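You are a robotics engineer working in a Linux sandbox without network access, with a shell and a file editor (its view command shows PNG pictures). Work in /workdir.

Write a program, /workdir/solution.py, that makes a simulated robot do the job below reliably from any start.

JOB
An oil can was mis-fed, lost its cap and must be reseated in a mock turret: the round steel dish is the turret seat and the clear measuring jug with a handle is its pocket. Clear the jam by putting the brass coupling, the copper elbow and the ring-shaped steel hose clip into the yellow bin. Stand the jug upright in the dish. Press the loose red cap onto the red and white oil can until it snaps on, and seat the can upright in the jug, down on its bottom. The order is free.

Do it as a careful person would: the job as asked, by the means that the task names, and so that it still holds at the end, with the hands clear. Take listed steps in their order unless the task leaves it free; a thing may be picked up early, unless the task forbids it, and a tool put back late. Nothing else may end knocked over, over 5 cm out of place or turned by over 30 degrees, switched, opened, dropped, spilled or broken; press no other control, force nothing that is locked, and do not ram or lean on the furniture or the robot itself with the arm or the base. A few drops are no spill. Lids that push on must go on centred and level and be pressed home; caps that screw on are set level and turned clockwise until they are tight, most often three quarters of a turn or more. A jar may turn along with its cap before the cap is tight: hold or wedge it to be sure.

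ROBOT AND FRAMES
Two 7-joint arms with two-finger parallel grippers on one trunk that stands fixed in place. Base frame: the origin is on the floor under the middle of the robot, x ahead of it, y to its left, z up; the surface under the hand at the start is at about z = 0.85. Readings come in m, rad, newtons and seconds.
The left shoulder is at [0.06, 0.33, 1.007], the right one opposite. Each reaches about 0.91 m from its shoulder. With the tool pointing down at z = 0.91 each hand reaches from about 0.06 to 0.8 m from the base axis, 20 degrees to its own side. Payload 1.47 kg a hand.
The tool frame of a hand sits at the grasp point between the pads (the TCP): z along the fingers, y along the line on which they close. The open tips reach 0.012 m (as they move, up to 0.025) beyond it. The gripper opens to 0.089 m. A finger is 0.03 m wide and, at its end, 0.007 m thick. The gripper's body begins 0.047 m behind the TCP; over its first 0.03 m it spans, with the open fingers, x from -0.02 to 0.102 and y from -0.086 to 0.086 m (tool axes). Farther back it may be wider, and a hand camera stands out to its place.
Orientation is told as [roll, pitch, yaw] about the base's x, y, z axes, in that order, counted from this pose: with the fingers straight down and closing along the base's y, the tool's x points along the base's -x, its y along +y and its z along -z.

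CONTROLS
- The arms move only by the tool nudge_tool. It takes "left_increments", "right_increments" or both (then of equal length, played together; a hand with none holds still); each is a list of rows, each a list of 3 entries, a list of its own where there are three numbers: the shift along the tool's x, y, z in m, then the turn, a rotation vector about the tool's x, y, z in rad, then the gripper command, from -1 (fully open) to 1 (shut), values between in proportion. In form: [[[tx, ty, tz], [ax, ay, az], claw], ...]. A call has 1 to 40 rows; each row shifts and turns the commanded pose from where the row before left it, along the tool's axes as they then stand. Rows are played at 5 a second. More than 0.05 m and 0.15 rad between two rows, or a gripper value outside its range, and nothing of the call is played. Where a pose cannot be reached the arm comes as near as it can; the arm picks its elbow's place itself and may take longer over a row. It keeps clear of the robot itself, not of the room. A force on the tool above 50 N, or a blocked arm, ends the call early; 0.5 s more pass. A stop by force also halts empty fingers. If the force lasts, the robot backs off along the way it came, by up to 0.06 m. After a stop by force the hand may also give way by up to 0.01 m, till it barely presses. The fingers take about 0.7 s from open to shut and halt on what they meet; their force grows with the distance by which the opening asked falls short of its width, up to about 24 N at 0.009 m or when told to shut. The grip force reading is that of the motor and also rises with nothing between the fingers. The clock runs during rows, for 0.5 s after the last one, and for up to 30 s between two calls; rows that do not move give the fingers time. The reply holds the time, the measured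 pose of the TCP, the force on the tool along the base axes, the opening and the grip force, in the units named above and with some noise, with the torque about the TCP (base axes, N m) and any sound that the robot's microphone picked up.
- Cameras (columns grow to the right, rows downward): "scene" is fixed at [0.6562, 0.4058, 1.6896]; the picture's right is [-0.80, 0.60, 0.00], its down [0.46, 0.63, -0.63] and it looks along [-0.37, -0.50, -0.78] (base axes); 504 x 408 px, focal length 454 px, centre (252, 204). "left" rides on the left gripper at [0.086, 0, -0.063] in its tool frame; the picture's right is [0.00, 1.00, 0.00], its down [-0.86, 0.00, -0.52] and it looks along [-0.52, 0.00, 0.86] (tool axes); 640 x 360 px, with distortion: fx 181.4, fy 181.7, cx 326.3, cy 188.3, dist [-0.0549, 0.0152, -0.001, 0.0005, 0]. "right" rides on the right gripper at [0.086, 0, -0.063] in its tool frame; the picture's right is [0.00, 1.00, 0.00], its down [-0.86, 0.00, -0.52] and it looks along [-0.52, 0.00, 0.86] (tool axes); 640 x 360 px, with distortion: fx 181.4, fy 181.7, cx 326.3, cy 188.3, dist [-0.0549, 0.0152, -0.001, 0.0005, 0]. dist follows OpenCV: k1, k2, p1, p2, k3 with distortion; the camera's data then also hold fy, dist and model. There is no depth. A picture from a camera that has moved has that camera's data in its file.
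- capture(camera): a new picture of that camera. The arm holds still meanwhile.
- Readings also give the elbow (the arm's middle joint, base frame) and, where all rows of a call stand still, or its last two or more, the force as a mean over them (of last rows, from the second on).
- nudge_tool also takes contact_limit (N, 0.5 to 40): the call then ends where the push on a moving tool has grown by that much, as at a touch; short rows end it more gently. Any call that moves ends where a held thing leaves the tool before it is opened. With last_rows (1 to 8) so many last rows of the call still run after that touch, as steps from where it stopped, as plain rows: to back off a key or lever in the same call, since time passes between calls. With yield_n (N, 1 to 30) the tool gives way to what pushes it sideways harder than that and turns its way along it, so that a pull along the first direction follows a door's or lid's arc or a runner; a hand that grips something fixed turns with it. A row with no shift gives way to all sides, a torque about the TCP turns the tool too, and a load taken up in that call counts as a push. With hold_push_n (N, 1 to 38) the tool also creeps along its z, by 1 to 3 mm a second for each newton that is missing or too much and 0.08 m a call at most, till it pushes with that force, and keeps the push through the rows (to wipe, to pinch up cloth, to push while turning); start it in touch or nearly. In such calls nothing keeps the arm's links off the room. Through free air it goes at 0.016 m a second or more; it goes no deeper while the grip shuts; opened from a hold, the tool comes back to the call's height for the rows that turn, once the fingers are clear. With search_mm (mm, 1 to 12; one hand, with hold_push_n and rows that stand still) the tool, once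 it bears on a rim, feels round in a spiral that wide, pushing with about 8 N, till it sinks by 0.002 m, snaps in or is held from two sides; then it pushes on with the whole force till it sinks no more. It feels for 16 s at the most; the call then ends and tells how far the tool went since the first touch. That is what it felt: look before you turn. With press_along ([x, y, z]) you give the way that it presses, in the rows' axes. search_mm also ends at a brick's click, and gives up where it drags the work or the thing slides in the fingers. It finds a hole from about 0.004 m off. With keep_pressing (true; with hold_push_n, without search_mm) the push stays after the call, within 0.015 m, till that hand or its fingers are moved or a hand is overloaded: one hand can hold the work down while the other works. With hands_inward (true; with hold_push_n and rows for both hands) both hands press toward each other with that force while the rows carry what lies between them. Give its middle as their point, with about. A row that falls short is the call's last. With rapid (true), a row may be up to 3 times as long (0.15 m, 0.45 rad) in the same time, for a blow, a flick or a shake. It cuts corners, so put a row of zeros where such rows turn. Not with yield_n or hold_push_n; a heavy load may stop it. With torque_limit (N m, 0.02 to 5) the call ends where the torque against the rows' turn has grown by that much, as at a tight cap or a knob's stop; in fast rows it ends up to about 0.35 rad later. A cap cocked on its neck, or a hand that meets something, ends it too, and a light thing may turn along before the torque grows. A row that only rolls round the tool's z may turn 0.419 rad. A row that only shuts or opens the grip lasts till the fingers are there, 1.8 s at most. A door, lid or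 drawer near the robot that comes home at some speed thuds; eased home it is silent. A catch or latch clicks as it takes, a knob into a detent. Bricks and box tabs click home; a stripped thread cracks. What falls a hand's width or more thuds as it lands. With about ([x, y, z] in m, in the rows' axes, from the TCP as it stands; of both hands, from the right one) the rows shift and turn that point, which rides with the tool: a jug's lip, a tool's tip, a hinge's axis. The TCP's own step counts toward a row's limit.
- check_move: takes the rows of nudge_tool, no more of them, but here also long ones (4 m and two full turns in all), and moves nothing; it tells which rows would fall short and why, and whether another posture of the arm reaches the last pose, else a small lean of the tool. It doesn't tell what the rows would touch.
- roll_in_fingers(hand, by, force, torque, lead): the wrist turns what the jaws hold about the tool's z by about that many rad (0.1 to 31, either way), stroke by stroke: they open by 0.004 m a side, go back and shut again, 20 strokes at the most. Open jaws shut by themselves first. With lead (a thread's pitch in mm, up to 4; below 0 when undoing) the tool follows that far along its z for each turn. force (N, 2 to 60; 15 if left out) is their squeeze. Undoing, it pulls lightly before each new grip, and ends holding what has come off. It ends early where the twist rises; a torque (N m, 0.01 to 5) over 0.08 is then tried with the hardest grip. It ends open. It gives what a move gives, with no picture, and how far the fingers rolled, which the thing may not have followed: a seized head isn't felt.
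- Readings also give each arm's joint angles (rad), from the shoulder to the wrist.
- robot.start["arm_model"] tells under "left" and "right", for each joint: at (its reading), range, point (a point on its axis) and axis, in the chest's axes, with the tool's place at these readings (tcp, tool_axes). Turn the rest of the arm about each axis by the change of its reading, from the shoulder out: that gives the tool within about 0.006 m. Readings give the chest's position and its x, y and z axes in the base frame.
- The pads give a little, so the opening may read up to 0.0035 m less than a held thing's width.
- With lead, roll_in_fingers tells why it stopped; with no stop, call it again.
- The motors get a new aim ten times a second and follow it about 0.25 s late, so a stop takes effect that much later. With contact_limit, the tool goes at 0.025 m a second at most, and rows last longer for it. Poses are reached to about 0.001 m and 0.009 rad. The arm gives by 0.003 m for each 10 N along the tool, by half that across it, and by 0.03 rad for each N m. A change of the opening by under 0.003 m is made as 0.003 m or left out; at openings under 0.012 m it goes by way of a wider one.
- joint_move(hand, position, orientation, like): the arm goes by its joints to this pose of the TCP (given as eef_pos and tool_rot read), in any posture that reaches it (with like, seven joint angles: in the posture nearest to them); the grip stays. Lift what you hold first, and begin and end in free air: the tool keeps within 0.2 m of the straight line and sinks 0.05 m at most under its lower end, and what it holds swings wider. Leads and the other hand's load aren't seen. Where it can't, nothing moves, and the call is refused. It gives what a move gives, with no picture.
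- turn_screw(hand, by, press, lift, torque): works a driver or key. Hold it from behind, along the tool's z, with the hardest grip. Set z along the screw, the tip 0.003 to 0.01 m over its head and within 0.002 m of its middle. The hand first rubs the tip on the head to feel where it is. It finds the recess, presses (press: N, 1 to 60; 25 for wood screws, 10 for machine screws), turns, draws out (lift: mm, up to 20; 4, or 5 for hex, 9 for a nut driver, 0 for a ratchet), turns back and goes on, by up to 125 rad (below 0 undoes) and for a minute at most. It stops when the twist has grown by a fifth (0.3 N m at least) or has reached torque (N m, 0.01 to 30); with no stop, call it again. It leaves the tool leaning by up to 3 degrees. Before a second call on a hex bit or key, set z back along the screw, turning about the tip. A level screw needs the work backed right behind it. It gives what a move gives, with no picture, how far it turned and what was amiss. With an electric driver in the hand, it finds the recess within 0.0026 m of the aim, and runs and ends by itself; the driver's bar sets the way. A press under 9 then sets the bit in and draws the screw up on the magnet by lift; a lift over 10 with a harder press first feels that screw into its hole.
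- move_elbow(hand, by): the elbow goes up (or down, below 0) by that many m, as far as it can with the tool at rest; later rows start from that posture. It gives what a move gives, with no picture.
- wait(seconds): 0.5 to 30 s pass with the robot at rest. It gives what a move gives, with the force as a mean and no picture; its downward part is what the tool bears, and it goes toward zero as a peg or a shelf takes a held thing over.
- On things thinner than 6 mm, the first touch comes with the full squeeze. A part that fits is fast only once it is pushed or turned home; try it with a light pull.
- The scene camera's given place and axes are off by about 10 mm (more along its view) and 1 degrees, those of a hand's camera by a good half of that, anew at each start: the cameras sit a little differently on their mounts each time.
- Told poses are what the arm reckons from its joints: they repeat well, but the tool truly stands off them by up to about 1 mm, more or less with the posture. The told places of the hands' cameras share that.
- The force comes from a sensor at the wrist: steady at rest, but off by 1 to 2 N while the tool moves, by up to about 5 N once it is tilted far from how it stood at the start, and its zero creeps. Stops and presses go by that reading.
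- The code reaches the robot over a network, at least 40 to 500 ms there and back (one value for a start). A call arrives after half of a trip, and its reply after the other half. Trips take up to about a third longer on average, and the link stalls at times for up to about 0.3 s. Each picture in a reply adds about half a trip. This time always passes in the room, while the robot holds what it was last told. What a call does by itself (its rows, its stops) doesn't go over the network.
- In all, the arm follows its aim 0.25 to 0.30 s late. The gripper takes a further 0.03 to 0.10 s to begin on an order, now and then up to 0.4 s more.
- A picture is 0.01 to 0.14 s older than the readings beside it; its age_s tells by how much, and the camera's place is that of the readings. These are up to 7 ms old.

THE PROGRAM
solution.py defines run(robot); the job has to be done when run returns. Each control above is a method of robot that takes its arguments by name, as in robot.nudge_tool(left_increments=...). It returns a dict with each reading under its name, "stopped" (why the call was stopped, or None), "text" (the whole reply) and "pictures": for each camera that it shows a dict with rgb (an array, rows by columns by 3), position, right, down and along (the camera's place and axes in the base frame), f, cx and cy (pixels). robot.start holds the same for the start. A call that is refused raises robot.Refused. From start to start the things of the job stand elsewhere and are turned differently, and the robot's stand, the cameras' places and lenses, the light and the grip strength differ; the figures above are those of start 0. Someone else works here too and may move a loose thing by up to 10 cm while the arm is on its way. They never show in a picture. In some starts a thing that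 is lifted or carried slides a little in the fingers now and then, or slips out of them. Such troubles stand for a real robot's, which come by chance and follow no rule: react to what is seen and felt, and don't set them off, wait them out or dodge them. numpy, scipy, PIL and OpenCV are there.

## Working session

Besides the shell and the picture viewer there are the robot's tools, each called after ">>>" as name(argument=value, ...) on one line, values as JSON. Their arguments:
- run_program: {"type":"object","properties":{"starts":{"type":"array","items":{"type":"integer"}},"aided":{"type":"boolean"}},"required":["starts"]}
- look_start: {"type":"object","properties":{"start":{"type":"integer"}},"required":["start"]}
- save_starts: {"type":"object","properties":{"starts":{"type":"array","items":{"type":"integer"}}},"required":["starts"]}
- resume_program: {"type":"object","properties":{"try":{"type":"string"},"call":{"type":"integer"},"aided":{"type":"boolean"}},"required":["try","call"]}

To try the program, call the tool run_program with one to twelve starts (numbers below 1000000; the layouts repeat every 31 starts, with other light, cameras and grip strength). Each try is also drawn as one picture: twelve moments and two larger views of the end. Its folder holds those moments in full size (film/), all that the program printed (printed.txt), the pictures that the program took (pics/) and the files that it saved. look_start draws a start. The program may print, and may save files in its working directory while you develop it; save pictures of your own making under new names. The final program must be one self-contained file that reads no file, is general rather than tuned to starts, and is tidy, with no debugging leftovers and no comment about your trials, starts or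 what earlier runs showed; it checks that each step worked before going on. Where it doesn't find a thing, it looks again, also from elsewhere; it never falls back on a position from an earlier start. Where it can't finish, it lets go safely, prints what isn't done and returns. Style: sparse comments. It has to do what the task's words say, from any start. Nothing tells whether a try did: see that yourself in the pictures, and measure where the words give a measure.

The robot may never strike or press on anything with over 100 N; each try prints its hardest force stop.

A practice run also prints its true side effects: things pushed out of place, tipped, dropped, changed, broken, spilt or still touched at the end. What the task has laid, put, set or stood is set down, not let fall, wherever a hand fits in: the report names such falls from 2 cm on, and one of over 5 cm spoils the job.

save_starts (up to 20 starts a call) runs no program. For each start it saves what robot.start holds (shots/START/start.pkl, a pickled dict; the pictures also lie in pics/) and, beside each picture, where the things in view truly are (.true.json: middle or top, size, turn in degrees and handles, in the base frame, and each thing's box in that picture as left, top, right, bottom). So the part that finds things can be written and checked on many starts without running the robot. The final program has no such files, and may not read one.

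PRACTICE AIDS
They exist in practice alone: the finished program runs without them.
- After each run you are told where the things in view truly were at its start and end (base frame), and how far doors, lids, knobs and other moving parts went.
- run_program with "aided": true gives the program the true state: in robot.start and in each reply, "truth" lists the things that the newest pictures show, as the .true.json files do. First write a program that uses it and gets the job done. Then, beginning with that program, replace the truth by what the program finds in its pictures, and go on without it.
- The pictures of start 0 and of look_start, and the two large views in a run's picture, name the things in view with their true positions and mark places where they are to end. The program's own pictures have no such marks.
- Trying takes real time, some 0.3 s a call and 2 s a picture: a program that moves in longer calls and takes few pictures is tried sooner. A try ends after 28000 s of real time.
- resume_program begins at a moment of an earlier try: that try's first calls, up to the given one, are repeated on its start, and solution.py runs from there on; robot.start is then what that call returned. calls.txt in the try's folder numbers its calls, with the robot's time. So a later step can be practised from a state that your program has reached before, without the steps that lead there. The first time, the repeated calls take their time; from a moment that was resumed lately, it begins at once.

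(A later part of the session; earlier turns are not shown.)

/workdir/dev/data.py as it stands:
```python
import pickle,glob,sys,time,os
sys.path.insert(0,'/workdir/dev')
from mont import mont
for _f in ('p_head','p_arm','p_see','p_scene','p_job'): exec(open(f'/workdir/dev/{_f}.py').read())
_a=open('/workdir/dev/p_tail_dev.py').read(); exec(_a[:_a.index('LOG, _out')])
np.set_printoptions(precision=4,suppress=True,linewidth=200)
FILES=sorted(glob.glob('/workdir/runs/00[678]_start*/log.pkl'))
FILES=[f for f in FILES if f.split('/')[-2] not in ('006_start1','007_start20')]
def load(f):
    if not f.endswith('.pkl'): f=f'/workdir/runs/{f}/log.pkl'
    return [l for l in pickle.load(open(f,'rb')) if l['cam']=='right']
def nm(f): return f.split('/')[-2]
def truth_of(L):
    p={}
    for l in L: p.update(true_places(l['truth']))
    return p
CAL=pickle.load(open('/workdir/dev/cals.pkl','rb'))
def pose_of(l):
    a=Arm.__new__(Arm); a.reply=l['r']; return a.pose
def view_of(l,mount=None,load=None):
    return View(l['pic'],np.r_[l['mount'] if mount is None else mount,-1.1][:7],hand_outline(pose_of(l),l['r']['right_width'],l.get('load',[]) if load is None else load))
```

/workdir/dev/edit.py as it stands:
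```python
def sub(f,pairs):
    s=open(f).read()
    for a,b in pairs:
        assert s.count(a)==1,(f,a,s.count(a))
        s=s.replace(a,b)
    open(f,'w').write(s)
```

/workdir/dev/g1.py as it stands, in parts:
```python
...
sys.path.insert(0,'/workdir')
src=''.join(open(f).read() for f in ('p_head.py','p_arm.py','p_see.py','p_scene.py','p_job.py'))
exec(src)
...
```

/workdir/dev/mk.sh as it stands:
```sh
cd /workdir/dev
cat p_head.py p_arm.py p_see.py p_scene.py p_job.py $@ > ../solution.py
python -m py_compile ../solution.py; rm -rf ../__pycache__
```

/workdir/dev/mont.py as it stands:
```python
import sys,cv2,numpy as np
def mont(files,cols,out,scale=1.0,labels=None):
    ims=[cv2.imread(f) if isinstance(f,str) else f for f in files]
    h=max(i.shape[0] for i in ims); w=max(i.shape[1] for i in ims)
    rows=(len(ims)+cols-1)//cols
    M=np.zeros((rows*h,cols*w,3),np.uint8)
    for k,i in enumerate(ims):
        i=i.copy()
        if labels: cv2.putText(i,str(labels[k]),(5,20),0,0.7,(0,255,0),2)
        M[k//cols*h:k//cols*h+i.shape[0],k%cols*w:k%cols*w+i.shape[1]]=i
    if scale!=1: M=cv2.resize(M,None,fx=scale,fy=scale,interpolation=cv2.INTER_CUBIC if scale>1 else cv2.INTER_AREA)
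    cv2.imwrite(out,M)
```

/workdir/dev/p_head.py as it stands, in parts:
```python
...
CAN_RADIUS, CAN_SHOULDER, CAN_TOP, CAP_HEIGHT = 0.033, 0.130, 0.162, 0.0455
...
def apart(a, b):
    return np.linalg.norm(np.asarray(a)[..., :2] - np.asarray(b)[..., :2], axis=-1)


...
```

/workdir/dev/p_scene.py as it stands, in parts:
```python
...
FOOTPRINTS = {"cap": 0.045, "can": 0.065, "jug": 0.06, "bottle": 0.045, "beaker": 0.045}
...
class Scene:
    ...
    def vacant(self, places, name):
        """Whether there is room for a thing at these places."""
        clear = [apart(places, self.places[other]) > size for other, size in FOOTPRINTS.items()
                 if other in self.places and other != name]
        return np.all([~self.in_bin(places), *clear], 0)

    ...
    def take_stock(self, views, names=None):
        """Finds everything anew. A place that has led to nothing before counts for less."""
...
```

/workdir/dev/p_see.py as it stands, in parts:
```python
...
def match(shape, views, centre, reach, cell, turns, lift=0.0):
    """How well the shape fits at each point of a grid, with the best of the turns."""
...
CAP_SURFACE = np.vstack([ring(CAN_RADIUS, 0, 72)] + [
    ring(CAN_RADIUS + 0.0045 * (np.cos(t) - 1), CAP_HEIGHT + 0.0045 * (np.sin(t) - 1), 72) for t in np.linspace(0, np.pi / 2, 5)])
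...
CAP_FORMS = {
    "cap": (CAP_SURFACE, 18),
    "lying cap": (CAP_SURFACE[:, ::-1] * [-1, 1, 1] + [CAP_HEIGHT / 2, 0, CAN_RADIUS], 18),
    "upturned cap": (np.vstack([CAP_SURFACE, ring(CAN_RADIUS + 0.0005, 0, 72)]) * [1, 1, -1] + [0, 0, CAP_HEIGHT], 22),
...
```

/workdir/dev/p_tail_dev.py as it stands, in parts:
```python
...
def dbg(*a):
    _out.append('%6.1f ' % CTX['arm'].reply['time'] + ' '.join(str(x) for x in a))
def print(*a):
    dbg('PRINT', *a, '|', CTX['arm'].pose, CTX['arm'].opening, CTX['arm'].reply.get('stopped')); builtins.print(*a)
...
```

>>> run_program(starts=[34,43,5,13,16,24], aided=true)

```text
start 34: the program ran to its end; ended at 580 s after 272 calls; force stops 0; side effects: none; picture: runs/033_start34/film.png
truly, at the start (base frame, m): fluxed brass coupling middle [0.457, -0.201, 0.878], turned -167.0 degrees; parts bin middle [0.467, -0.44, 0.912], turned 90.0 degrees; copper elbow middle [0.47, -0.257, 0.876], turned -167.0 degrees; hose clip middle [0.636, -0.182, 0.856], turned 161.0 degrees; measuring jug middle [0.446, 0.118, 0.922], turned -105.0 degrees; steel parts dish middle [0.464, -0.23, 0.871], turned -167.0 degrees; penetrating oil can middle [0.512, -0.04, 0.931], turned 82.0 degrees; washing-up liquid middle [0.67, -0.01, 0.962], turned -90.0 degrees; lid middle [0.36, -0.05, 0.873], turned 0.0 degrees; funnel middle [0.69, 0.19, 0.912], turned 30.0 degrees
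truly, at the end (base frame, m): fluxed brass coupling middle [0.521, -0.415, 0.874], turned -93.0 degrees; parts bin middle [0.467, -0.441, 0.912], turned 90.0 degrees; copper elbow middle [0.506, -0.477, 0.866], turned 32.0 degrees; hose clip middle [0.517, -0.405, 0.86], turned -60.0 degrees; measuring jug middle [0.462, -0.246, 0.936], turned -106.0 degrees; steel parts dish middle [0.464, -0.23, 0.871], turned -167.0 degrees; penetrating oil can middle [0.47, -0.232, 0.949], turned 82.0 degrees; lid middle [0.47, -0.232, 1.021], turned -3.0 degrees; copper pipe offcut middle [0.437, -0.448, 0.862], turned 0.0 degrees; copper pipe offcut middle [0.449, -0.467, 0.862], turned -2.0 degrees; kitchen scale tare button middle [0.384, 0.375, 0.869], slid to -0.0 (shut 0.0, open 0.002); kitchen scale middle [0.47, 0.43, 0.859], turned -90.0 degrees; washing-up liquid middle [0.67, -0.01, 0.962], turned -90.0 degrees
truly, parts that move: kitchen scale tare button slides from 0 (shut) to 2 (open) mm: -0 at the start, -0 to -0 on the way, -0 at the end
clear clip: the clip has moved
upright 1 386
upright 2 541
Done.

start 43: the program ran to its end; ended at 629 s after 270 calls; force stops 0; side effects: none; picture: runs/033_start43/film.png
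truly, at the start (base frame, m): fluxed brass coupling middle [0.432, -0.319, 0.878], turned 107.0 degrees; parts bin middle [0.393, -0.582, 0.912], turned -26.0 degrees; copper elbow middle [0.376, -0.336, 0.876], turned 107.0 degrees; hose clip middle [0.566, -0.348, 0.856], turned 79.0 degrees; measuring jug middle [0.51, 0.054, 0.922], turned 14.0 degrees; steel parts dish middle [0.403, -0.328, 0.871], turned 107.0 degrees; penetrating oil can middle [0.685, -0.432, 0.931], turned -150.0 degrees; lid middle [0.41, -0.1, 0.873], turned 0.0 degrees; copper pipe offcut middle [0.4, -0.552, 0.862], turned -116.0 degrees; copper pipe offcut middle [0.423, -0.577, 0.862], turned -113.0 degrees
truly, at the end (base frame, m): fluxed brass coupling middle [0.389, -0.638, 0.874], turned 160.0 degrees; parts bin middle [0.393, -0.582, 0.912], turned -26.0 degrees; copper elbow middle [0.343, -0.612, 0.867], turned -101.0 degrees; hose clip middle [0.412, -0.636, 0.86], turned 51.0 degrees; measuring jug middle [0.413, -0.326, 0.936], turned 14.0 degrees; steel parts dish middle [0.403, -0.328, 0.871], turned 107.0 degrees; penetrating oil can middle [0.4, -0.329, 0.949], turned -150.0 degrees; lid middle [0.4, -0.329, 1.021], turned 11.0 degrees; copper pipe offcut middle [0.378, -0.552, 0.862], turned -119.0 degrees; copper pipe offcut middle [0.4, -0.552, 0.862], turned -116.0 degrees; copper pipe offcut middle [0.424, -0.574, 0.862], turned -113.0 degrees; kitchen scale tare button middle [0.434, 0.325, 0.869], slid to -0.0 (shut 0.0, open 0.002)
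truly, parts that move: kitchen scale tare button slides from 0 (shut) to 2 (open) mm: -0 at the start, -0 to -0 on the way, -0 at the end
upright 1 402
cap can: the arm fell short
upright 2 582
Done.

start 5: the program ran to its end; ended at 703 s after 275 calls; force stops 0; side effects: none; picture: runs/033_start5/film.png
truly, at the start (base frame, m): fluxed brass coupling middle [0.38, -0.3, 0.878], turned 166.0 degrees; parts bin middle [0.374, -0.572, 0.912], turned 15.0 degrees; copper elbow middle [0.366, -0.356, 0.876], turned 166.0 degrees; hose clip middle [0.58, -0.352, 0.856], turned 126.0 degrees; measuring jug middle [0.388, 0.141, 0.922], turned 132.0 degrees; steel parts dish middle [0.373, -0.329, 0.871], turned 166.0 degrees; penetrating oil can middle [0.49, -0.09, 0.931], turned 58.0 degrees; lid middle [0.36, -0.1, 0.873], turned 0.0 degrees; washing-up liquid middle [0.67, -0.06, 0.962], turned -90.0 degrees
truly, at the end (base frame, m): fluxed brass coupling middle [0.411, -0.613, 0.873], turned -166.0 degrees; parts bin middle [0.374, -0.572, 0.912], turned 15.0 degrees; copper elbow middle [0.357, -0.627, 0.866], turned -61.0 degrees; hose clip middle [0.427, -0.609, 0.86], turned 98.0 degrees; measuring jug middle [0.365, -0.319, 0.936], turned 131.0 degrees; steel parts dish middle [0.373, -0.329, 0.871], turned 166.0 degrees; penetrating oil can middle [0.377, -0.331, 0.949], turned 58.0 degrees; lid middle [0.377, -0.331, 1.021], turned 56.0 degrees; copper pipe offcut middle [0.359, -0.545, 0.862], turned -75.0 degrees; copper pipe offcut middle [0.342, -0.557, 0.862], turned -79.0 degrees; copper pipe offcut middle [0.393, -0.548, 0.862], turned -72.0 degrees; kitchen scale tare button middle [0.384, 0.325, 0.869],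 slid to -0.0 (shut 0.0, open 0.002); kitchen scale middle [0.47, 0.38, 0.859], turned -90.0 degrees
truly, parts that move: kitchen scale tare button slides from 0 (shut) to 2 (open) mm: -0 at the start, -0 to -0 on the way, -0 at the end
clear clip: the grip missed
upright 1 474
upright 2 654
Done.

start 13: the program ran to its end; ended at 633 s after 294 calls; force stops 0; side effects: none; picture: runs/033_start13/film.png
truly, at the start (base frame, m): fluxed brass coupling middle [0.334, -0.224, 0.878], turned 16.0 degrees; parts bin middle [0.367, -0.44, 0.912], turned 90.0 degrees; copper elbow middle [0.318, -0.168, 0.876], turned 16.0 degrees; hose clip middle [0.479, -0.264, 0.856], turned 91.0 degrees; measuring jug middle [0.373, 0.124, 0.922], turned -49.0 degrees; steel parts dish middle [0.326, -0.195, 0.871], turned 16.0 degrees; penetrating oil can middle [0.513, -0.177, 0.931], turned 85.0 degrees; lid middle [0.36, -0.05, 0.873], turned 0.0 degrees; copper pipe offcut middle [0.349, -0.415, 0.862], turned 3.0 degrees; copper pipe offcut middle [0.337, -0.447, 0.862], turned 0.0 degrees; copper pipe offcut middle [0.349, -0.467, 0.862], turned -3.0 degrees
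truly, at the end (base frame, m): fluxed brass coupling middle [0.428, -0.421, 0.881], turned 86.0 degrees; parts bin middle [0.367, -0.441, 0.912], turned 90.0 degrees; copper elbow middle [0.399, -0.411, 0.866], turned -174.0 degrees; hose clip middle [0.416, -0.475, 0.873], turned 87.0 degrees; measuring jug middle [0.333, -0.207, 0.936], turned -47.0 degrees; steel parts dish middle [0.326, -0.195, 0.871], turned 16.0 degrees; penetrating oil can middle [0.326, -0.196, 0.949], turned 85.0 degrees; lid middle [0.326, -0.196, 1.021], turned 170.0 degrees; copper pipe offcut middle [0.337, -0.448, 0.862], turned 0.0 degrees; copper pipe offcut middle [0.349, -0.467, 0.862], turned -3.0 degrees; kitchen scale tare button middle [0.384, 0.375, 0.869], slid to -0.0 (shut 0.0, open 0.002); kitchen scale middle [0.47, 0.43, 0.859], turned -90.0 degrees
truly, parts that move: kitchen scale tare button slides from 0 (shut) to 2 (open) mm: -0 at the start, -0 to -0 on the way, -0 at the end
clear clip: it slipped out of the fingers
cap can: the fingers did not get all the way down
upright 1 442
upright 2 593
Done.

start 16: the program ran to its end; ended at 649 s after 293 calls; force stops 0; side effects: soap tipped; soap poured by the flow law (a stand-in: does not count); spilled 29 ml or g; soap was pushed out of place; oil spray/cap is still touched; something was spilt; picture: runs/033_start16/film.png
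truly, at the start (base frame, m): fluxed brass coupling middle [0.369, -0.321, 0.878], turned 2.0 degrees; parts bin middle [0.335, -0.49, 0.912], turned 90.0 degrees; copper elbow middle [0.367, -0.263, 0.876], turned 2.0 degrees; hose clip middle [0.505, -0.231, 0.856], turned 135.0 degrees; measuring jug middle [0.285, 0.131, 0.922], turned -79.0 degrees; steel parts dish middle [0.368, -0.291, 0.871], turned 2.0 degrees; penetrating oil can middle [0.598, -0.298, 0.931], turned -23.0 degrees; lid middle [0.31, -0.1, 0.873], turned 0.0 degrees; washing-up liquid middle [0.62, -0.06, 0.962], turned -90.0 degrees; copper pipe offcut middle [0.317, -0.465, 0.862], turned 3.0 degrees; copper pipe offcut middle [0.305, -0.497, 0.862], turned 0.0 degrees; copper pipe offcut middle [0.317, -0.517, 0.862], turned -3.0 degrees
truly, at the end (base frame, m): fluxed brass coupling middle [0.406, -0.467, 0.867], turned 85.0 degrees; parts bin middle [0.335, -0.49, 0.912], turned 90.0 degrees; copper elbow middle [0.377, -0.525, 0.867], turned 0.0 degrees; hose clip middle [0.364, -0.458, 0.86], turned -137.0 degrees; measuring jug middle [0.369, -0.303, 0.936], turned -76.0 degrees; steel parts dish middle [0.368, -0.291, 0.871], turned 2.0 degrees; penetrating oil can middle [0.598, -0.298, 0.931], turned -23.0 degrees; washing-up liquid middle [0.436, -0.094, 0.874]; lab beaker middle [0.663, -0.2, 0.897], turned 0.0 degrees; kitchen scale tare button middle [0.334, 0.325, 0.869], slid to -0.0 (shut 0.0, open 0.002); funnel middle [0.64, 0.14, 0.912], turned 30.0 degrees; kitchen scale middle [0.42, 0.38, 0.859], turned -90.0 degrees
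truly, parts that move: kitchen scale tare button slides from 0 (shut) to 2 (open) mm: -0 at the start, -0 to -0 on the way, -0 at the end
clear clip: the clip has moved
cap can: it slipped out of the fingers
cap can: the cap is not where it was seen
cap can: the arm fell short
cap can: the fingers did not get all the way down
cap can: it met something on the way down
cap can: it met something on the way down
cap can: the fingers did not get all the way down
cap can: it met something on the way down
cap can: it met something on the way down
Not done: the cap is not on the can; the can is not seated in the jug.

start 24: the program ran to its end; ended at 584 s after 267 calls; force stops 0; side effects: none; picture: runs/033_start24/film.png
truly, at the start (base frame, m): fluxed brass coupling middle [0.34, -0.277, 0.878], turned 0.0 degrees; parts bin middle [0.37, -0.437, 0.912], turned 90.0 degrees; copper elbow middle [0.34, -0.219, 0.876], turned 0.0 degrees; hose clip middle [0.498, -0.272, 0.856], turned 3.0 degrees; measuring jug middle [0.314, 0.06, 0.922], turned 39.0 degrees; steel parts dish middle [0.34, -0.247, 0.871], turned 0.0 degrees; penetrating oil can middle [0.601, -0.243, 0.931], turned -83.0 degrees; lid middle [0.31, -0.1, 0.873], turned 0.0 degrees; copper pipe offcut middle [0.352, -0.412, 0.862], turned 3.0 degrees; copper pipe offcut middle [0.34, -0.444, 0.862], turned 0.0 degrees; copper pipe offcut middle [0.352, -0.464, 0.862], turned -3.0 degrees; washing-up liquid middle [0.62, -0.06, 0.962], turned -90.0 degrees
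truly, at the end (base frame, m): fluxed brass coupling middle [0.395, -0.39, 0.873], turned 163.0 degrees; parts bin middle [0.37, -0.437, 0.912], turned 90.0 degrees; copper elbow middle [0.413, -0.461, 0.866], turned 1.0 degrees; hose clip middle [0.42, -0.401, 0.86], turned 115.0 degrees; measuring jug middle [0.349, -0.239, 0.936], turned 41.0 degrees; steel parts dish middle [0.34, -0.247, 0.871], turned 0.0 degrees; penetrating oil can middle [0.339, -0.249, 0.949], turned -83.0 degrees; lid middle [0.339, -0.249, 1.021], turned 79.0 degrees; copper pipe offcut middle [0.353, -0.427, 0.862], turned 2.0 degrees; copper pipe offcut middle [0.34, -0.444, 0.862], turned 0.0 degrees; copper pipe offcut middle [0.351, -0.464, 0.862], turned -3.0 degrees; kitchen scale tare button middle [0.334, 0.325, 0.869], slid to -0.0 (shut 0.0, open 0.002); kitchen scale middle [0.42, 0.38, 0.859], turned -90.0 degrees
truly, parts that move: kitchen scale tare button slides from 0 (shut) to 2 (open) mm: -0 at the start, -0 to -0 on the way, -0 at the end
upright 1 385
upright 2 543
Done.
```

```bash
cd /workdir; grep "n7" runs/033_start16/dbg.txt | grep -i "bottle\|beaker" | cut -c1-200; sed -n '/STEP cap_can/,$p' runs/033_start16/dbg.txt | grep -v "find.* n1 " | cut -c1-200 | head -100
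```

```text
  33.4   find bottle n7 pic 6 0.86 [ 0.6269 -0.0796  0.    ] err 6.9 -19.6 0 0.80 0.66
  33.4   find beaker n7 pic 6 1.24 [ 0.6623 -0.1994  0.    ] err -0.7 0.6 0 0.47 0.45
  54.7   find bottle n7 pic 8 0.85 [ 0.6271 -0.0803  0.    ] err 7.1 -20.3 0 0.79 0.66
  54.7   find beaker n7 pic 8 1.23 [ 0.6626 -0.1994  0.    ] err -0.4 0.6 0 0.46 0.45
 242.1 STEP cap_can
 242.1   choose [ 0.3104 -0.101   0.8741  1.8326  0.      0.    ]
 247.7   fit_cap (2,) {} [ 0.31   -0.1005  0.85  ] [-1.6602  2.2967  0.    ] 24 true [ 0.31 -0.1   0.  ]
 247.7   choose [ 0.31   -0.1005  0.8741  1.8326  0.      0.    ]
 247.7   choose [ 0.3025 -0.1005  0.8794 -0.      0.8378  0.    ]
 265.2 take cap 0.066
 265.2   choose [ 0.372   0.0195  0.8904  0.8422 -0.7328  0.    ]
 265.2   STOP stopped in row 13 (right hand): the held thing left the tool; the commanded pose is now the measured one
 265.2   heard thud, thud [ 0.33   -0.0515  1.0083] [-0.3, 0.2, 0.4]
 269.9 PRINT cap can: it slipped out of the fingers | [ 0.33   -0.0515  1.0083  0.3436  0.196   0.    ] 0.0 stopped in row 13 (right hand): the held thing left the tool; the commanded pose is now the 
 269.9   choose [ 0.3228 -0.0534  0.8794  0.2618  0.8378  0.    ]
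 269.9   heard thud, thud [ 0.2455 -0.0744  0.98  ] [-0.7, 0.6, -0.6]
 273.4   choose [ 0.3228 -0.0534  0.8794  0.2618  0.8378  0.    ]
 276.6 PRINT cap can: the cap is not where it was seen | [ 0.2899 -0.1422  1.0182  1.1601  0.838  -0.004 ] 0.0848 None
 310.2   find dish n7 pic 44 2.11 [ 0.3674 -0.2912  0.    ] err -0.6 -0.2 0 0.75 0.61
 310.2   find bin n7 pic 44 1.50 [ 0.3341 -0.491   0.    ] err -0.9 -1.0 0 1.07 0.99
 310.2   find cap n7 pic 44 0.63 [ 0.6138 -0.027   0.    ] err 486.8 51.0 0 0.51 0.50 0.45S 0.30S 0.28S 0.01 0.00S 0.00S 0.00
 310.2   find can n7 pic 44 1.94 [ 0.5977 -0.2982  0.    ] err -0.3 -0.2 0 0.58 0.36
 310.2   find jug n7 pic 44 1.33 [ 0.3661 -0.288   4.9567] err -0.9 1.0 1 0.53 0.51 0.41 0.39
 310.2   choose [ 0.6138 -0.027   0.8741 -1.309   0.      0.    ]
 322.1   choose [ 0.6138 -0.027   0.8741 -1.309   0.      0.    ]
 325.3   fallen lying cap 1.00 [ 0.6039 -0.0432  0.8313] true [ 0.127  -0.078  -2.4958]
 325.3   fallen lying cap 1.06 [ 0.6072 -0.0313  1.8189] true [ 0.127  -0.078  -2.4958]
 325.3   choose [ 0.6072 -0.0313  0.893  -1.3227  0.      0.    ]
 329.1 PRINT cap can: the arm fell short | [ 0.6083 -0.0279  0.9962 -1.3165  0.005   0.012 ] 0.0855 None
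 364.2   find dish n7 pic 53 2.02 [ 0.3674 -0.291   0.    ] err -0.6 0.0 0 0.56 0.51
 364.2   find bin n7 pic 53 1.62 [ 0.3338 -0.4905  0.    ] err -1.2 -0.5 0 1.12 1.09
 364.2   find upturned_cap n7 pic 53 0.90 [ 0.4569 -0.0979  0.    ] err 329.9 -19.9 0 0.88 0.84 0.70 0.50S 0.46S 0.01S 0.01 0.01 0.00S
 364.2   find can n7 pic 53 1.69 [ 0.5977 -0.2976  0.    ] err -0.3 0.4 0 0.53 0.43
 364.2   find jug n7 pic 53 1.11 [ 0.3671 -0.2891  4.9567] err 0.1 -0.1 1 0.47 0.42 0.39 0.39
 364.2   choose [ 0.4494 -0.0979  0.8794  0.      0.8378  0.    ]
 381.1   fallen lying cap 1.06 [ 0.4561 -0.0965  3.6427] true [ 0.127  -0.078  -2.4958]
 381.1   fallen lying cap 1.17 [ 0.4532 -0.1026  1.4351] true [ 0.127  -0.078  -2.4958]
 381.1   choose [ 0.4532 -0.1026  0.893   1.4351  0.      0.    ]
 392.3   fallen lying cap 0.72 [ 0.4563 -0.1116 -0.2269] true [ 0.127  -0.078  -2.4958]
 392.3   touch [ 0.4547 -0.1026  0.9069] [-0.9, -1.0, 2.8]
 395.2 PRINT cap can: the fingers did not get all the way down | [ 0.4547 -0.1026  0.9069 -1.7086  0.003   0.005 ] 0.0855 stopped in row 8 (right hand): the force on the tool changed by as much as was
 396.8   choose [ 0.4532 -0.1026  0.893  -1.7065  0.      0.    ]
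 398.6   fallen lying cap 1.28 [ 0.4626 -0.1006  3.2655] true [ 0.127  -0.078  -2.4958]
 398.6   fallen lying cap 1.33 [ 0.462  -0.1009  3.2298] true [ 0.127  -0.078  -2.4958]
 398.6   choose [ 0.4599 -0.1011  0.8928  0.0882  0.2094  0.    ]
 407.0   fallen lying cap 0.78 [ 0.4443 -0.1027  5.075 ] true [ 0.127  -0.078  -2.4958]
 407.0   fallen lying cap 0.78 [ 0.4658 -0.1012  4.6597] true [ 0.127  -0.078  -2.4958]
 412.8 take cap 0.0629
 421.3   touch [ 0.3751 -0.1412  0.9086] [-1.1, -0.8, -5.2]
 423.4 PRINT cap can: it met something on the way down | [ 0.3751 -0.1412  0.9086  1.8646  0.      0.002 ] 0.0616 stopped in row 7 (right hand): the force on the tool changed by as much as was asked; 
 433.3   touch [ 0.4618 -0.0964  0.9055] [-0.4, -0.3, -2.5]
 438.8   choose [ 0.4561 -0.1015  0.8911  0.0882  0.6283  0.    ]
 441.4   fallen lying cap 1.22 [ 0.4588 -0.0994  3.2131] true [ 0.127  -0.078  -2.4958]
 441.4   fallen lying cap 1.00 [ 0.4353 -0.1    -4.0956] true [ 0.127  -0.078  -2.4958]
 441.4   fallen lying cap 1.22 [ 0.4558 -0.0943  3.743 ] true [ 0.127  -0.078  -2.4958]
 441.4   choose [ 0.4529 -0.0998  0.8911  0.0715  0.6283  0.    ]
 447.8   fallen lying cap 0.67 [ 0.4652 -0.1039  4.8205] true [ 0.127  -0.078  -2.4958]
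 447.8   fallen lying cap 0.78 [ 0.471  -0.1004  1.8278] true [ 0.127  -0.078  -2.4958]
 453.7 take cap 0.0619
 458.3   touch [ 0.48   -0.1993  0.9224] [-0.9, -1.0, -3.0]
 459.8 PRINT cap can: it met something on the way down | [ 0.48   -0.1993  0.9224  1.1066 -0.004   0.005 ] 0.0588 stopped in row 4 (right hand): the force on the tool changed by as much as was asked; 
 466.5   touch [ 0.4592 -0.0977  0.9374] [0.2, 0.3, -2.6]
 502.5   find dish n7 pic 69 1.87 [ 0.3672 -0.2909  0.    ] err -0.8 0.1 0 0.61 0.57
 502.5   find bin n7 pic 69 1.49 [ 0.3331 -0.4913  0.    ] err -1.9 -1.3 0 0.97 0.77
 502.5   find cap n7 pic 69 0.85 [ 0.3989 -0.108   0.    ] err 271.9 -30.0 0 0.80 0.79S 0.73 0.47S 0.46S 0.07S 0.06 0.04S 0.03
 502.5   find can n7 pic 69 2.06 [ 0.5977 -0.2978  0.    ] err -0.3 0.2 0 0.42 0.41
 502.5   find jug n7 pic 69 1.26 [ 0.3655 -0.2879  4.9567] err -1.6 1.1 1 0.49 0.43 0.42 0.33
 502.5   choose [ 0.3989 -0.108   0.8741 -1.0472  0.      0.    ]
 514.1   fallen lying cap 1.11 [ 0.4413 -0.1002  0.0572] true [ 0.127  -0.078  -2.4958]
 514.1   fallen lying cap 0.89 [ 0.3984 -0.0952 -0.2214] true [ 0.127  -0.078  -2.4958]
 514.1   fallen lying cap 1.11 [ 0.4414 -0.1002  0.0583] true [ 0.127  -0.078  -2.4958]
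 514.1   choose [ 0.4339 -0.1006  0.8897  0.0572  0.8378  0.    ]
 520.4   fallen lying cap 1.22 [ 0.4409 -0.1063  1.7104] true [ 0.127  -0.078  -2.4958]
 520.4   fallen lying cap 1.22 [ 0.4444 -0.096   5.3997] true [ 0.127  -0.078  -2.4958]
 520.4   choose [ 0.4409 -0.1063  0.893  -1.4312  0.      0.    ]
 531.6   touch [ 0.44   -0.1065  0.9105] [-1.1, -0.5, 2.1]
 534.0 PRINT cap can: the fingers did not get all the way down | [ 0.44   -0.1065  0.9105 -1.4296  0.003  -0.013 ] 0.0853 stopped in row 7 (right hand): the force on the tool changed by as much as was
 535.6   choose [ 0.4415 -0.1104  0.8921  1.7104  0.4189  0.    ]
 543.0   fallen lying cap 1.28 [ 0.4412 -0.0989 -0.0539] true [ 0.127  -0.078  -2.4958]
 543.0   fallen lying cap 1.00 [ 0.401  -0.0968  4.2198] true [ 0.127  -0.078  -2.4958]
 543.0   fallen lying cap 1.28 [ 0.4443 -0.0999  3.1555] true [ 0.127  -0.078  -2.4958]
 543.0   choose [ 0.4338 -0.0985  0.8897 -0.0539  0.8378  0.    ]
 553.3   fallen lying cap 1.00 [ 0.4407 -0.0955  3.4339] true [ 0.127  -0.078  -2.4958]
 553.3   fallen lying cap 0.83 [ 0.4351 -0.0907  5.0569] true [ 0.127  -0.078  -2.4958]
 559.0 take cap 0.0619
 561.7   touch [ 0.507  -0.0647  0.9168] [-0.4, -0.2, -3.5]
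 563.5 PRINT cap can: it met something on the way down | [ 0.507  -0.0647  0.9168  2.8866 -0.004  -0.002 ] 0.0608 stopped in row 6 (right hand): the force on the tool changed by as much as was asked; 
 567.0   touch [ 0.4422 -0.0965  0.9157] [-0.8, -0.1, -2.6]
 572.0   choose [ 0.4412 -0.0989  0.893  -0.0539  0.      0.    ]
 579.6   fallen lying cap 1.22 [ 0.4206 -0.0982  2.3832] true [ 0.127  -0.078  -2.4958]
 579.6   fallen lying cap 1.06 [ 0.4352 -0.0933  0.1533] true [ 0.127  -0.078  -2.4958]
 579.6   choose [ 0.4206 -0.0982  0.893  -0.7583  0.      0.    ]
 583.0   fallen lying cap 1.00 [ 0.4369 -0.0934  3.3187] true [ 0.127  -0.078  -2.4958]
 583.0   fallen lying cap 1.39 [ 0.431  -0.0956 -0.0928] true [ 0.127  -0.078  -2.4958]
 583.0   choose [ 0.431  -0.0956  0.893  -0.0928  0.      0.    ]
 597.4   fallen lying cap 1.06 [ 0.4252 -0.0927  4.6922] true [ 0.127  -0.078  -2.4958]
 597.4   fallen lying cap 0.94 [ 0.4241 -0.0962  1.4685] true [ 0.127  -0.078  -2.4958]
 602.5 take cap 0.0611
 620.6   touch [ 0.4505 -0.1582  0.9193] [-1.1, 0.2, -3.6]
 622.3 PRINT cap can: it met something on the way down | [ 0.4505 -0.1582  0.9193 -1.4605 -0.005  -0.009 ] 0.0564 stopped in row 5 (right hand): the force on the tool changed by as much as was asked; 
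 622.3 STEP stand_clear
 641.1   touch [ 0.4309 -0.0945  0.9172] [-0.9, 0.2, -1.9]
 647.7 STEP stand_clear
 648.5 PRINT Not done: the cap is not on the can; the can is not seated in the jug. | [ 0.4342 -0.0937  1.1707  3.0486 -0.002  -0.005 ] 0.0751 None
```

View /workdir/runs/033_start16/film.png

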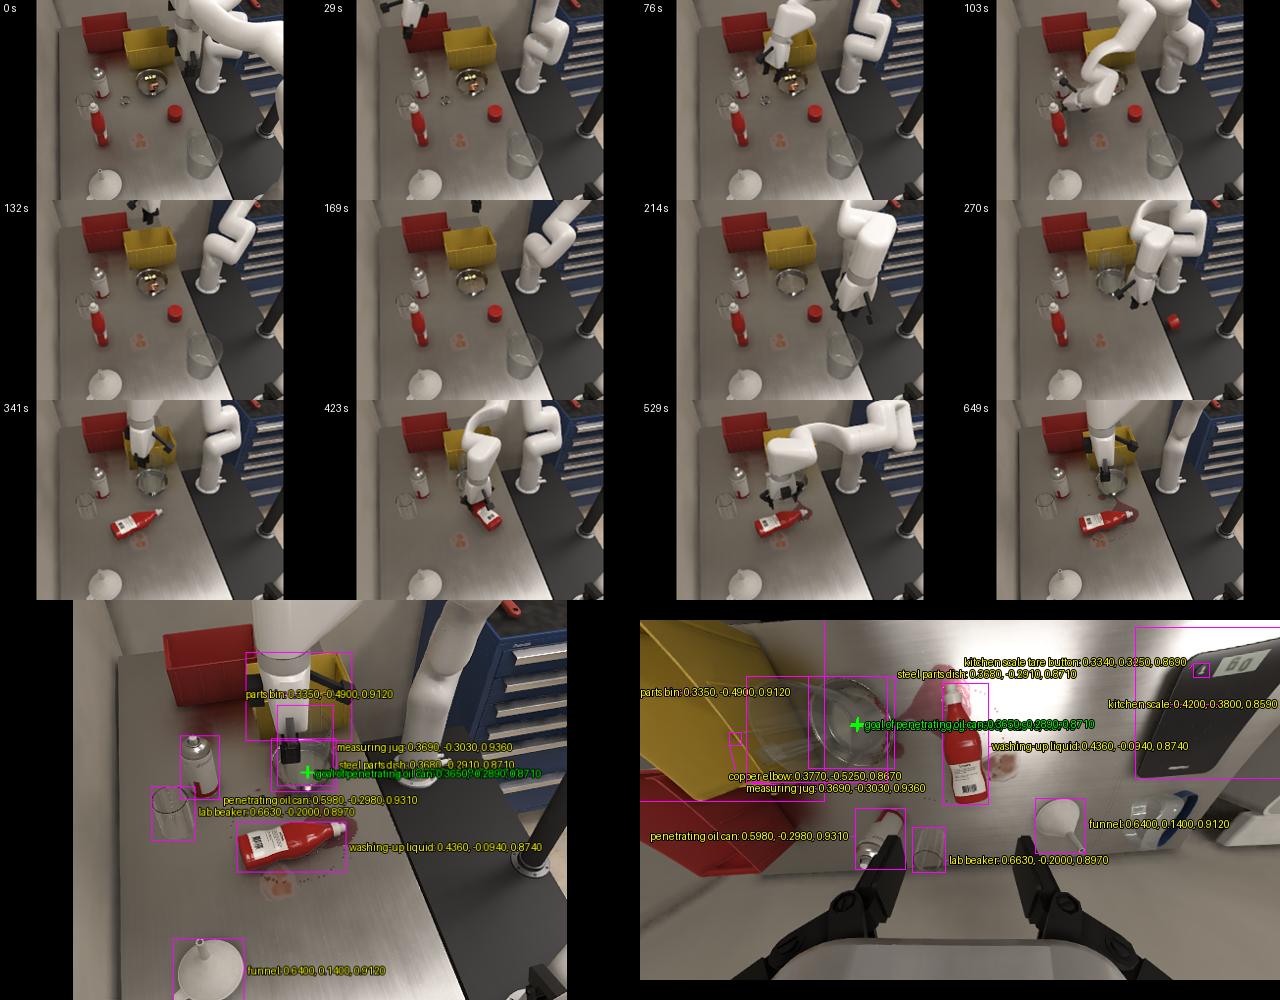

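```bash
cd /workdir; python - <<'E'
import glob,re,numpy as np
T=[];F=[];S=[]
for f in sorted(glob.glob('runs/0[23][0-9]_*/dbg.txt')):
    if int(f[5:8])<28: continue
    L=open(f).read().split('\n'); by={}
    for i,l in enumerate(L):
        m=re.match(r'\s*([\d.]+)\s+fallen (.*?) ([\d.]+) \[(.*?)\] true \[(.*?)\]',l)
        if m:
            p=np.array(m[4].split(),float); t=np.array(m[5].split(),float)
            by.setdefault(m[1],[]).append((float(m[3]),m[2],np.hypot(*(p-t)[:2]),i))
        m=re.match(r'\s*([\d.]+)\s+find \w*cap n[4-7] pic \d+ ([\d.]+) \[.*?\] err (\S+) (\S+)',l)
        if m: S.append((np.hypot(float(m[3]),float(m[4]))<25,float(m[2])))
    for t,v in by.items():
        b=max(v); last=max(x[3] for x in v)
        over='choose' in L[last+1] or 'fit_cap' in L[last+1]
        (T if b[2]<0.012 else F).append((b[1],over,b[0]))
for form in ('cap','lying cap','upturned cap'):
    print(form,'true overlook',sorted(x[2] for x in T if x[0]==form and x[1])[:14])
    print(form,'false',sorted(x[2] for x in F if x[0]==form)[::-1][:20])
print('survey true',sorted(s for t,s in S if t)[:10],'false',sorted(s for t,s in S if not t)[::-1][:12])
E
grep -h "find bottle n7" runs/0[123][0-9]_*/dbg.txt | awk '{for(i=1;i<=NF;i++) if($i=="err") print $7, sqrt($(i+1)^2+$(i+2)^2)}' | sort -k2 -n | awk '{a[NR]=$0} END{for(i=1;i<=NR;i+=int(NR/15)) print a[i]; print a[NR]}'; grep -h "find bottle n7" runs/0[123][0-9]_*/dbg.txt | grep err | awk '{print $7}' | sort -n | head -5; grep -h "find cap n7" runs/01[235]_*/dbg.txt | awk '{print $7}' | sort -n | head
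```

```text
cap true overlook [1.22, 1.28, 1.33, 1.33, 1.39, 1.5, 1.56, 1.61, 1.61, 1.67, 1.78, 1.83, 1.83, 1.83]
cap false [1.06, 0.56]
lying cap true overlook [0.78, 1.17, 1.22, 1.33, 1.33, 1.39, 1.39, 1.39, 1.39, 1.39, 1.39, 1.44, 1.44, 1.44]
lying cap false [1.39, 1.33, 1.28, 1.22, 1.22, 1.22, 1.17, 1.11, 1.06, 1.06, 1.0, 0.83, 0.78, 0.78, 0.72]
upturned cap true overlook [1.32, 1.36, 1.41, 1.45, 1.5, 1.64]
upturned cap false [0.64]
survey true [0.86, 1.01, 1.08, 1.1, 1.13, 1.13, 1.19, 1.2, 1.2, 1.21] false [0.9, 0.85, 0.85, 0.63, 0.63, 0.59, 0.57, 0.54, 0.52, 0.5, 0.49, 0.48]
0.60 0.360555
1.16 1.72627
0.54 2.10238
1.19 2.40208
0.57 2.75862
0.54 3.04795
1.18 3.40147
1.09 3.67967
1.10 4.15933
1.13 4.58039
0.55 5.004
0.55 6.16847
1.12 7.31095
0.99 11.1018
0.46 14.6014
0.41 21.6615
0.25 593.153
0.25
0.36
0.36
0.38
0.39
0.47
0.52
0.54
0.57
0.59
0.60
0.60
0.61
0.62
0.62
```

```bash
cd /workdir/dev; python - <<'E'
from edit import sub
sub('p_see.py',[('"cap": (CAP_SURFACE, 18),','"cap": (CAP_SURFACE, 20),'),('0, CAN_RADIUS], 18),','0, CAN_RADIUS], 20),')])
sub('p_scene.py',[('''        """Whether there is room for a thing at these places."""
        clear = [apart(places, self.places[other]) > size for other, size in FOOTPRINTS.items()
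                 if other in self.places and other != name]
''','''        """Whether there is room for a thing at these places. Any part of the red bottle could pass for the cap."""
        sizes = {**FOOTPRINTS, "bottle": 0.09} if name == "cap" else FOOTPRINTS
        clear = [apart(places, self.places[other]) > size for other, size in sizes.items()
                 if other in self.places and other != name]
''')])
E
cat > w4.py <<'E'
from data import *
L=load('033_start16')
mount=L[-1]['mount']
sc=Scene(); sc.mount=mount; sc.handled={'cap'}
sc.wanted=['dish','bin','cap','can','jug']
sc.places['bottle']=np.array([0.6271,-0.0803,0]); sc.places['beaker']=np.array([0.6626,-0.1994,0])
sc.take_stock([view_of(l) for l in L[38:45]])
print(sc.places,sc.forms)
E
python w4.py; sed -n '/STEP clear clip/,/STEP clear elbow/p' ../runs/033_start5/dbg.txt | cut -c1-190
```

```text
{'bottle': array([ 0.6271, -0.0803,  0.    ]), 'beaker': array([ 0.6626, -0.1994,  0.    ]), 'dish': array([ 0.3674, -0.2912,  0.    ]), 'bin': array([ 0.3341, -0.491 ,  0.    ]), 'can': array([ 0.5977, -0.2982,  0.    ]), 'jug': array([ 0.3661, -0.288 ,  4.9567])} {'dish': 'dish', 'bin': 'bin', 'can': 'can', 'jug': 'jug'}
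  62.9 STEP clear clip
  81.5   find bin n1 pic 9 2.08 [ 0.3749 -0.5725  4.9742] err 0.9 -0.5 0 1.71 1.56
  81.5   choose [ 0.5765 -0.3548  0.8749  0.6109  0.      0.    ]
  87.8   find clip n1 pic 10 1.82 [ 0.5763 -0.3545  0.8727] err 0.0 0.2 13 0.46 0.38
  87.8   choose [ 0.5763 -0.3545  0.8749  0.6109  0.      0.    ]
  94.6   find clip n1 pic 11 0.90 [ 0.5179 -0.3171  0.3491] err 5.9 5.5 -29 0.64 0.42
  98.1   find clip n1 pic 12 0.59 [ 0.5179 -0.3128  0.1745] err 5.8 9.7 -40 0.42 0.24
 102.9 PRINT clear clip: the grip missed | [ 0.5768 -0.3547  0.8749  0.6166  0.002   0.002 ] 0.0559 None
 104.9   choose [ 0.5763 -0.3545  0.8749  1.1345  0.      0.    ]
 107.3   find clip n1 pic 13 2.10 [ 0.5111 -0.3217  0.8727] err -0.9 0.9 0 1.07S 1.01S 0.92S 0.32 0.31
 107.3   choose [ 0.5111 -0.3217  0.8749  0.8727  0.      0.    ]
 110.5   find clip n1 pic 14 1.81 [ 0.5128 -0.3214  1.0472] err 0.8 1.1 9 0.99S 0.84S 0.83S 0.40 0.35
 110.5   choose [ 0.5128 -0.3214  0.8749  0.7854  0.      0.    ]
 117.5   find clip n1 pic 15 1.23 [ 0.5085 -0.3237  1.0472] err -3.6 -1.2 9 0.88S 0.84S 0.78S 0.48 0.47
 121.2   find clip n1 pic 16 1.05 [ 0.5074 -0.3247  0.6981] err -4.7 -2.2 -9 0.82S 0.77S 0.68S 0.52 0.39
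 124.1 take clip 0.0415
 124.1   choose [ 0.4193 -0.611   0.8857  0.      0.2269  0.    ]
 129.2   find bin n1 pic 17 1.50 [ 0.3741 -0.5712  4.9742] err 0.1 0.8 0 0.96 0.91
 129.2   choose [ 0.4185 -0.6097  0.8857 -0.      0.2269  0.    ]
 131.6   touch [ 0.4186 -0.6083  0.8826] [-0.2, 0.1, 0.0]
 138.7 set_down True [ 0.0001  0.0014 -0.0031 -0.002  -0.0019 -0.0019]
 148.0   find bin n1 pic 18 2.05 [ 0.3753 -0.5726  4.9742] err 1.3 -0.6 0 1.69 1.43
 148.0 new_in_bin 1574
 148.0 STEP clear elbow
```

```bash
cd /workdir/dev; sh mk.sh; cp ../solution.py solution_v5.py; wc ../solution.py; awk 'length>130' ../solution.py; python -m pyflakes ../solution.py 2>&1 | head; python - <<'E'
import ast,re,collections
s=open('/workdir/solution.py').read(); t=ast.parse(s)
names=[]
for n in ast.walk(t):
    if isinstance(n,(ast.FunctionDef,ast.ClassDef)): names.append(n.name)
for n in t.body:
    if isinstance(n,ast.Assign):
        for x in ast.walk(n.targets[0]):
            if isinstance(x,ast.Name): names.append(x.id)
    if isinstance(n,(ast.Import,ast.ImportFrom)):
        names+= [a.asname or a.name for a in n.names]
print([n for n in set(names) if len(re.findall(r'\b'+n+r'\b',s))<2])
E
grep -n "open(\|pickle\|truth\|dbg" ../solution.py; grep -n "#" ../solution.py | cut -c1-150
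```

```text
 1346  7750 66482 ../solution.py
python3.13: No module named pyflakes
['__missing__']
77:# ---------------------------------------------------------------- the arm
243:# ---------------------------------------------------------------- keeping clear
324:            # What only stands beside the start need not be climbed.
336:# ---------------------------------------------------------------- seeing
338:# Hue, its spread and the least saturation.
372:# What a thing looks like, as level lines: what shows there, height, line, weight.
403:# The turns tried first, in degrees, and the finer ones added to the best.
539:# The surface of each form, and how many edge points have to agree with it. A lying cap has its open end forward.
562:    # In the hand its top is seen too flatly to look red. Elsewhere, dark fingers may hide a part.
620:# ---------------------------------------------------------------- where things are
625:# The least score of a thing that is in plain view. A survey takes them in this order.
628:# How else a thing may come to rest when it falls.
699:            # The outline of another thing could pass for a part on end.
775:# ---------------------------------------------------------------- the job
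777:# x, y, heading and pitch in degrees.
786:# Grips in a part's own frame: middle, direction of closing, width of the part, opening before, cost.
807:    # ---- getting about
850:        # The elbow sinks as the hand turns, so a long turn goes in legs.
905:    # ---- looking round
961:        # What is only in the way keeps its place, so that the red bottle is never taken for the cap.
974:    # ---- taking and letting go
1054:    # ---- the parts
1061:            # Only the corner of a fingertip fits well into the clip.
1130:    # ---- the jug
1165:    # ---- the can
1290:    # ---- the whole
```

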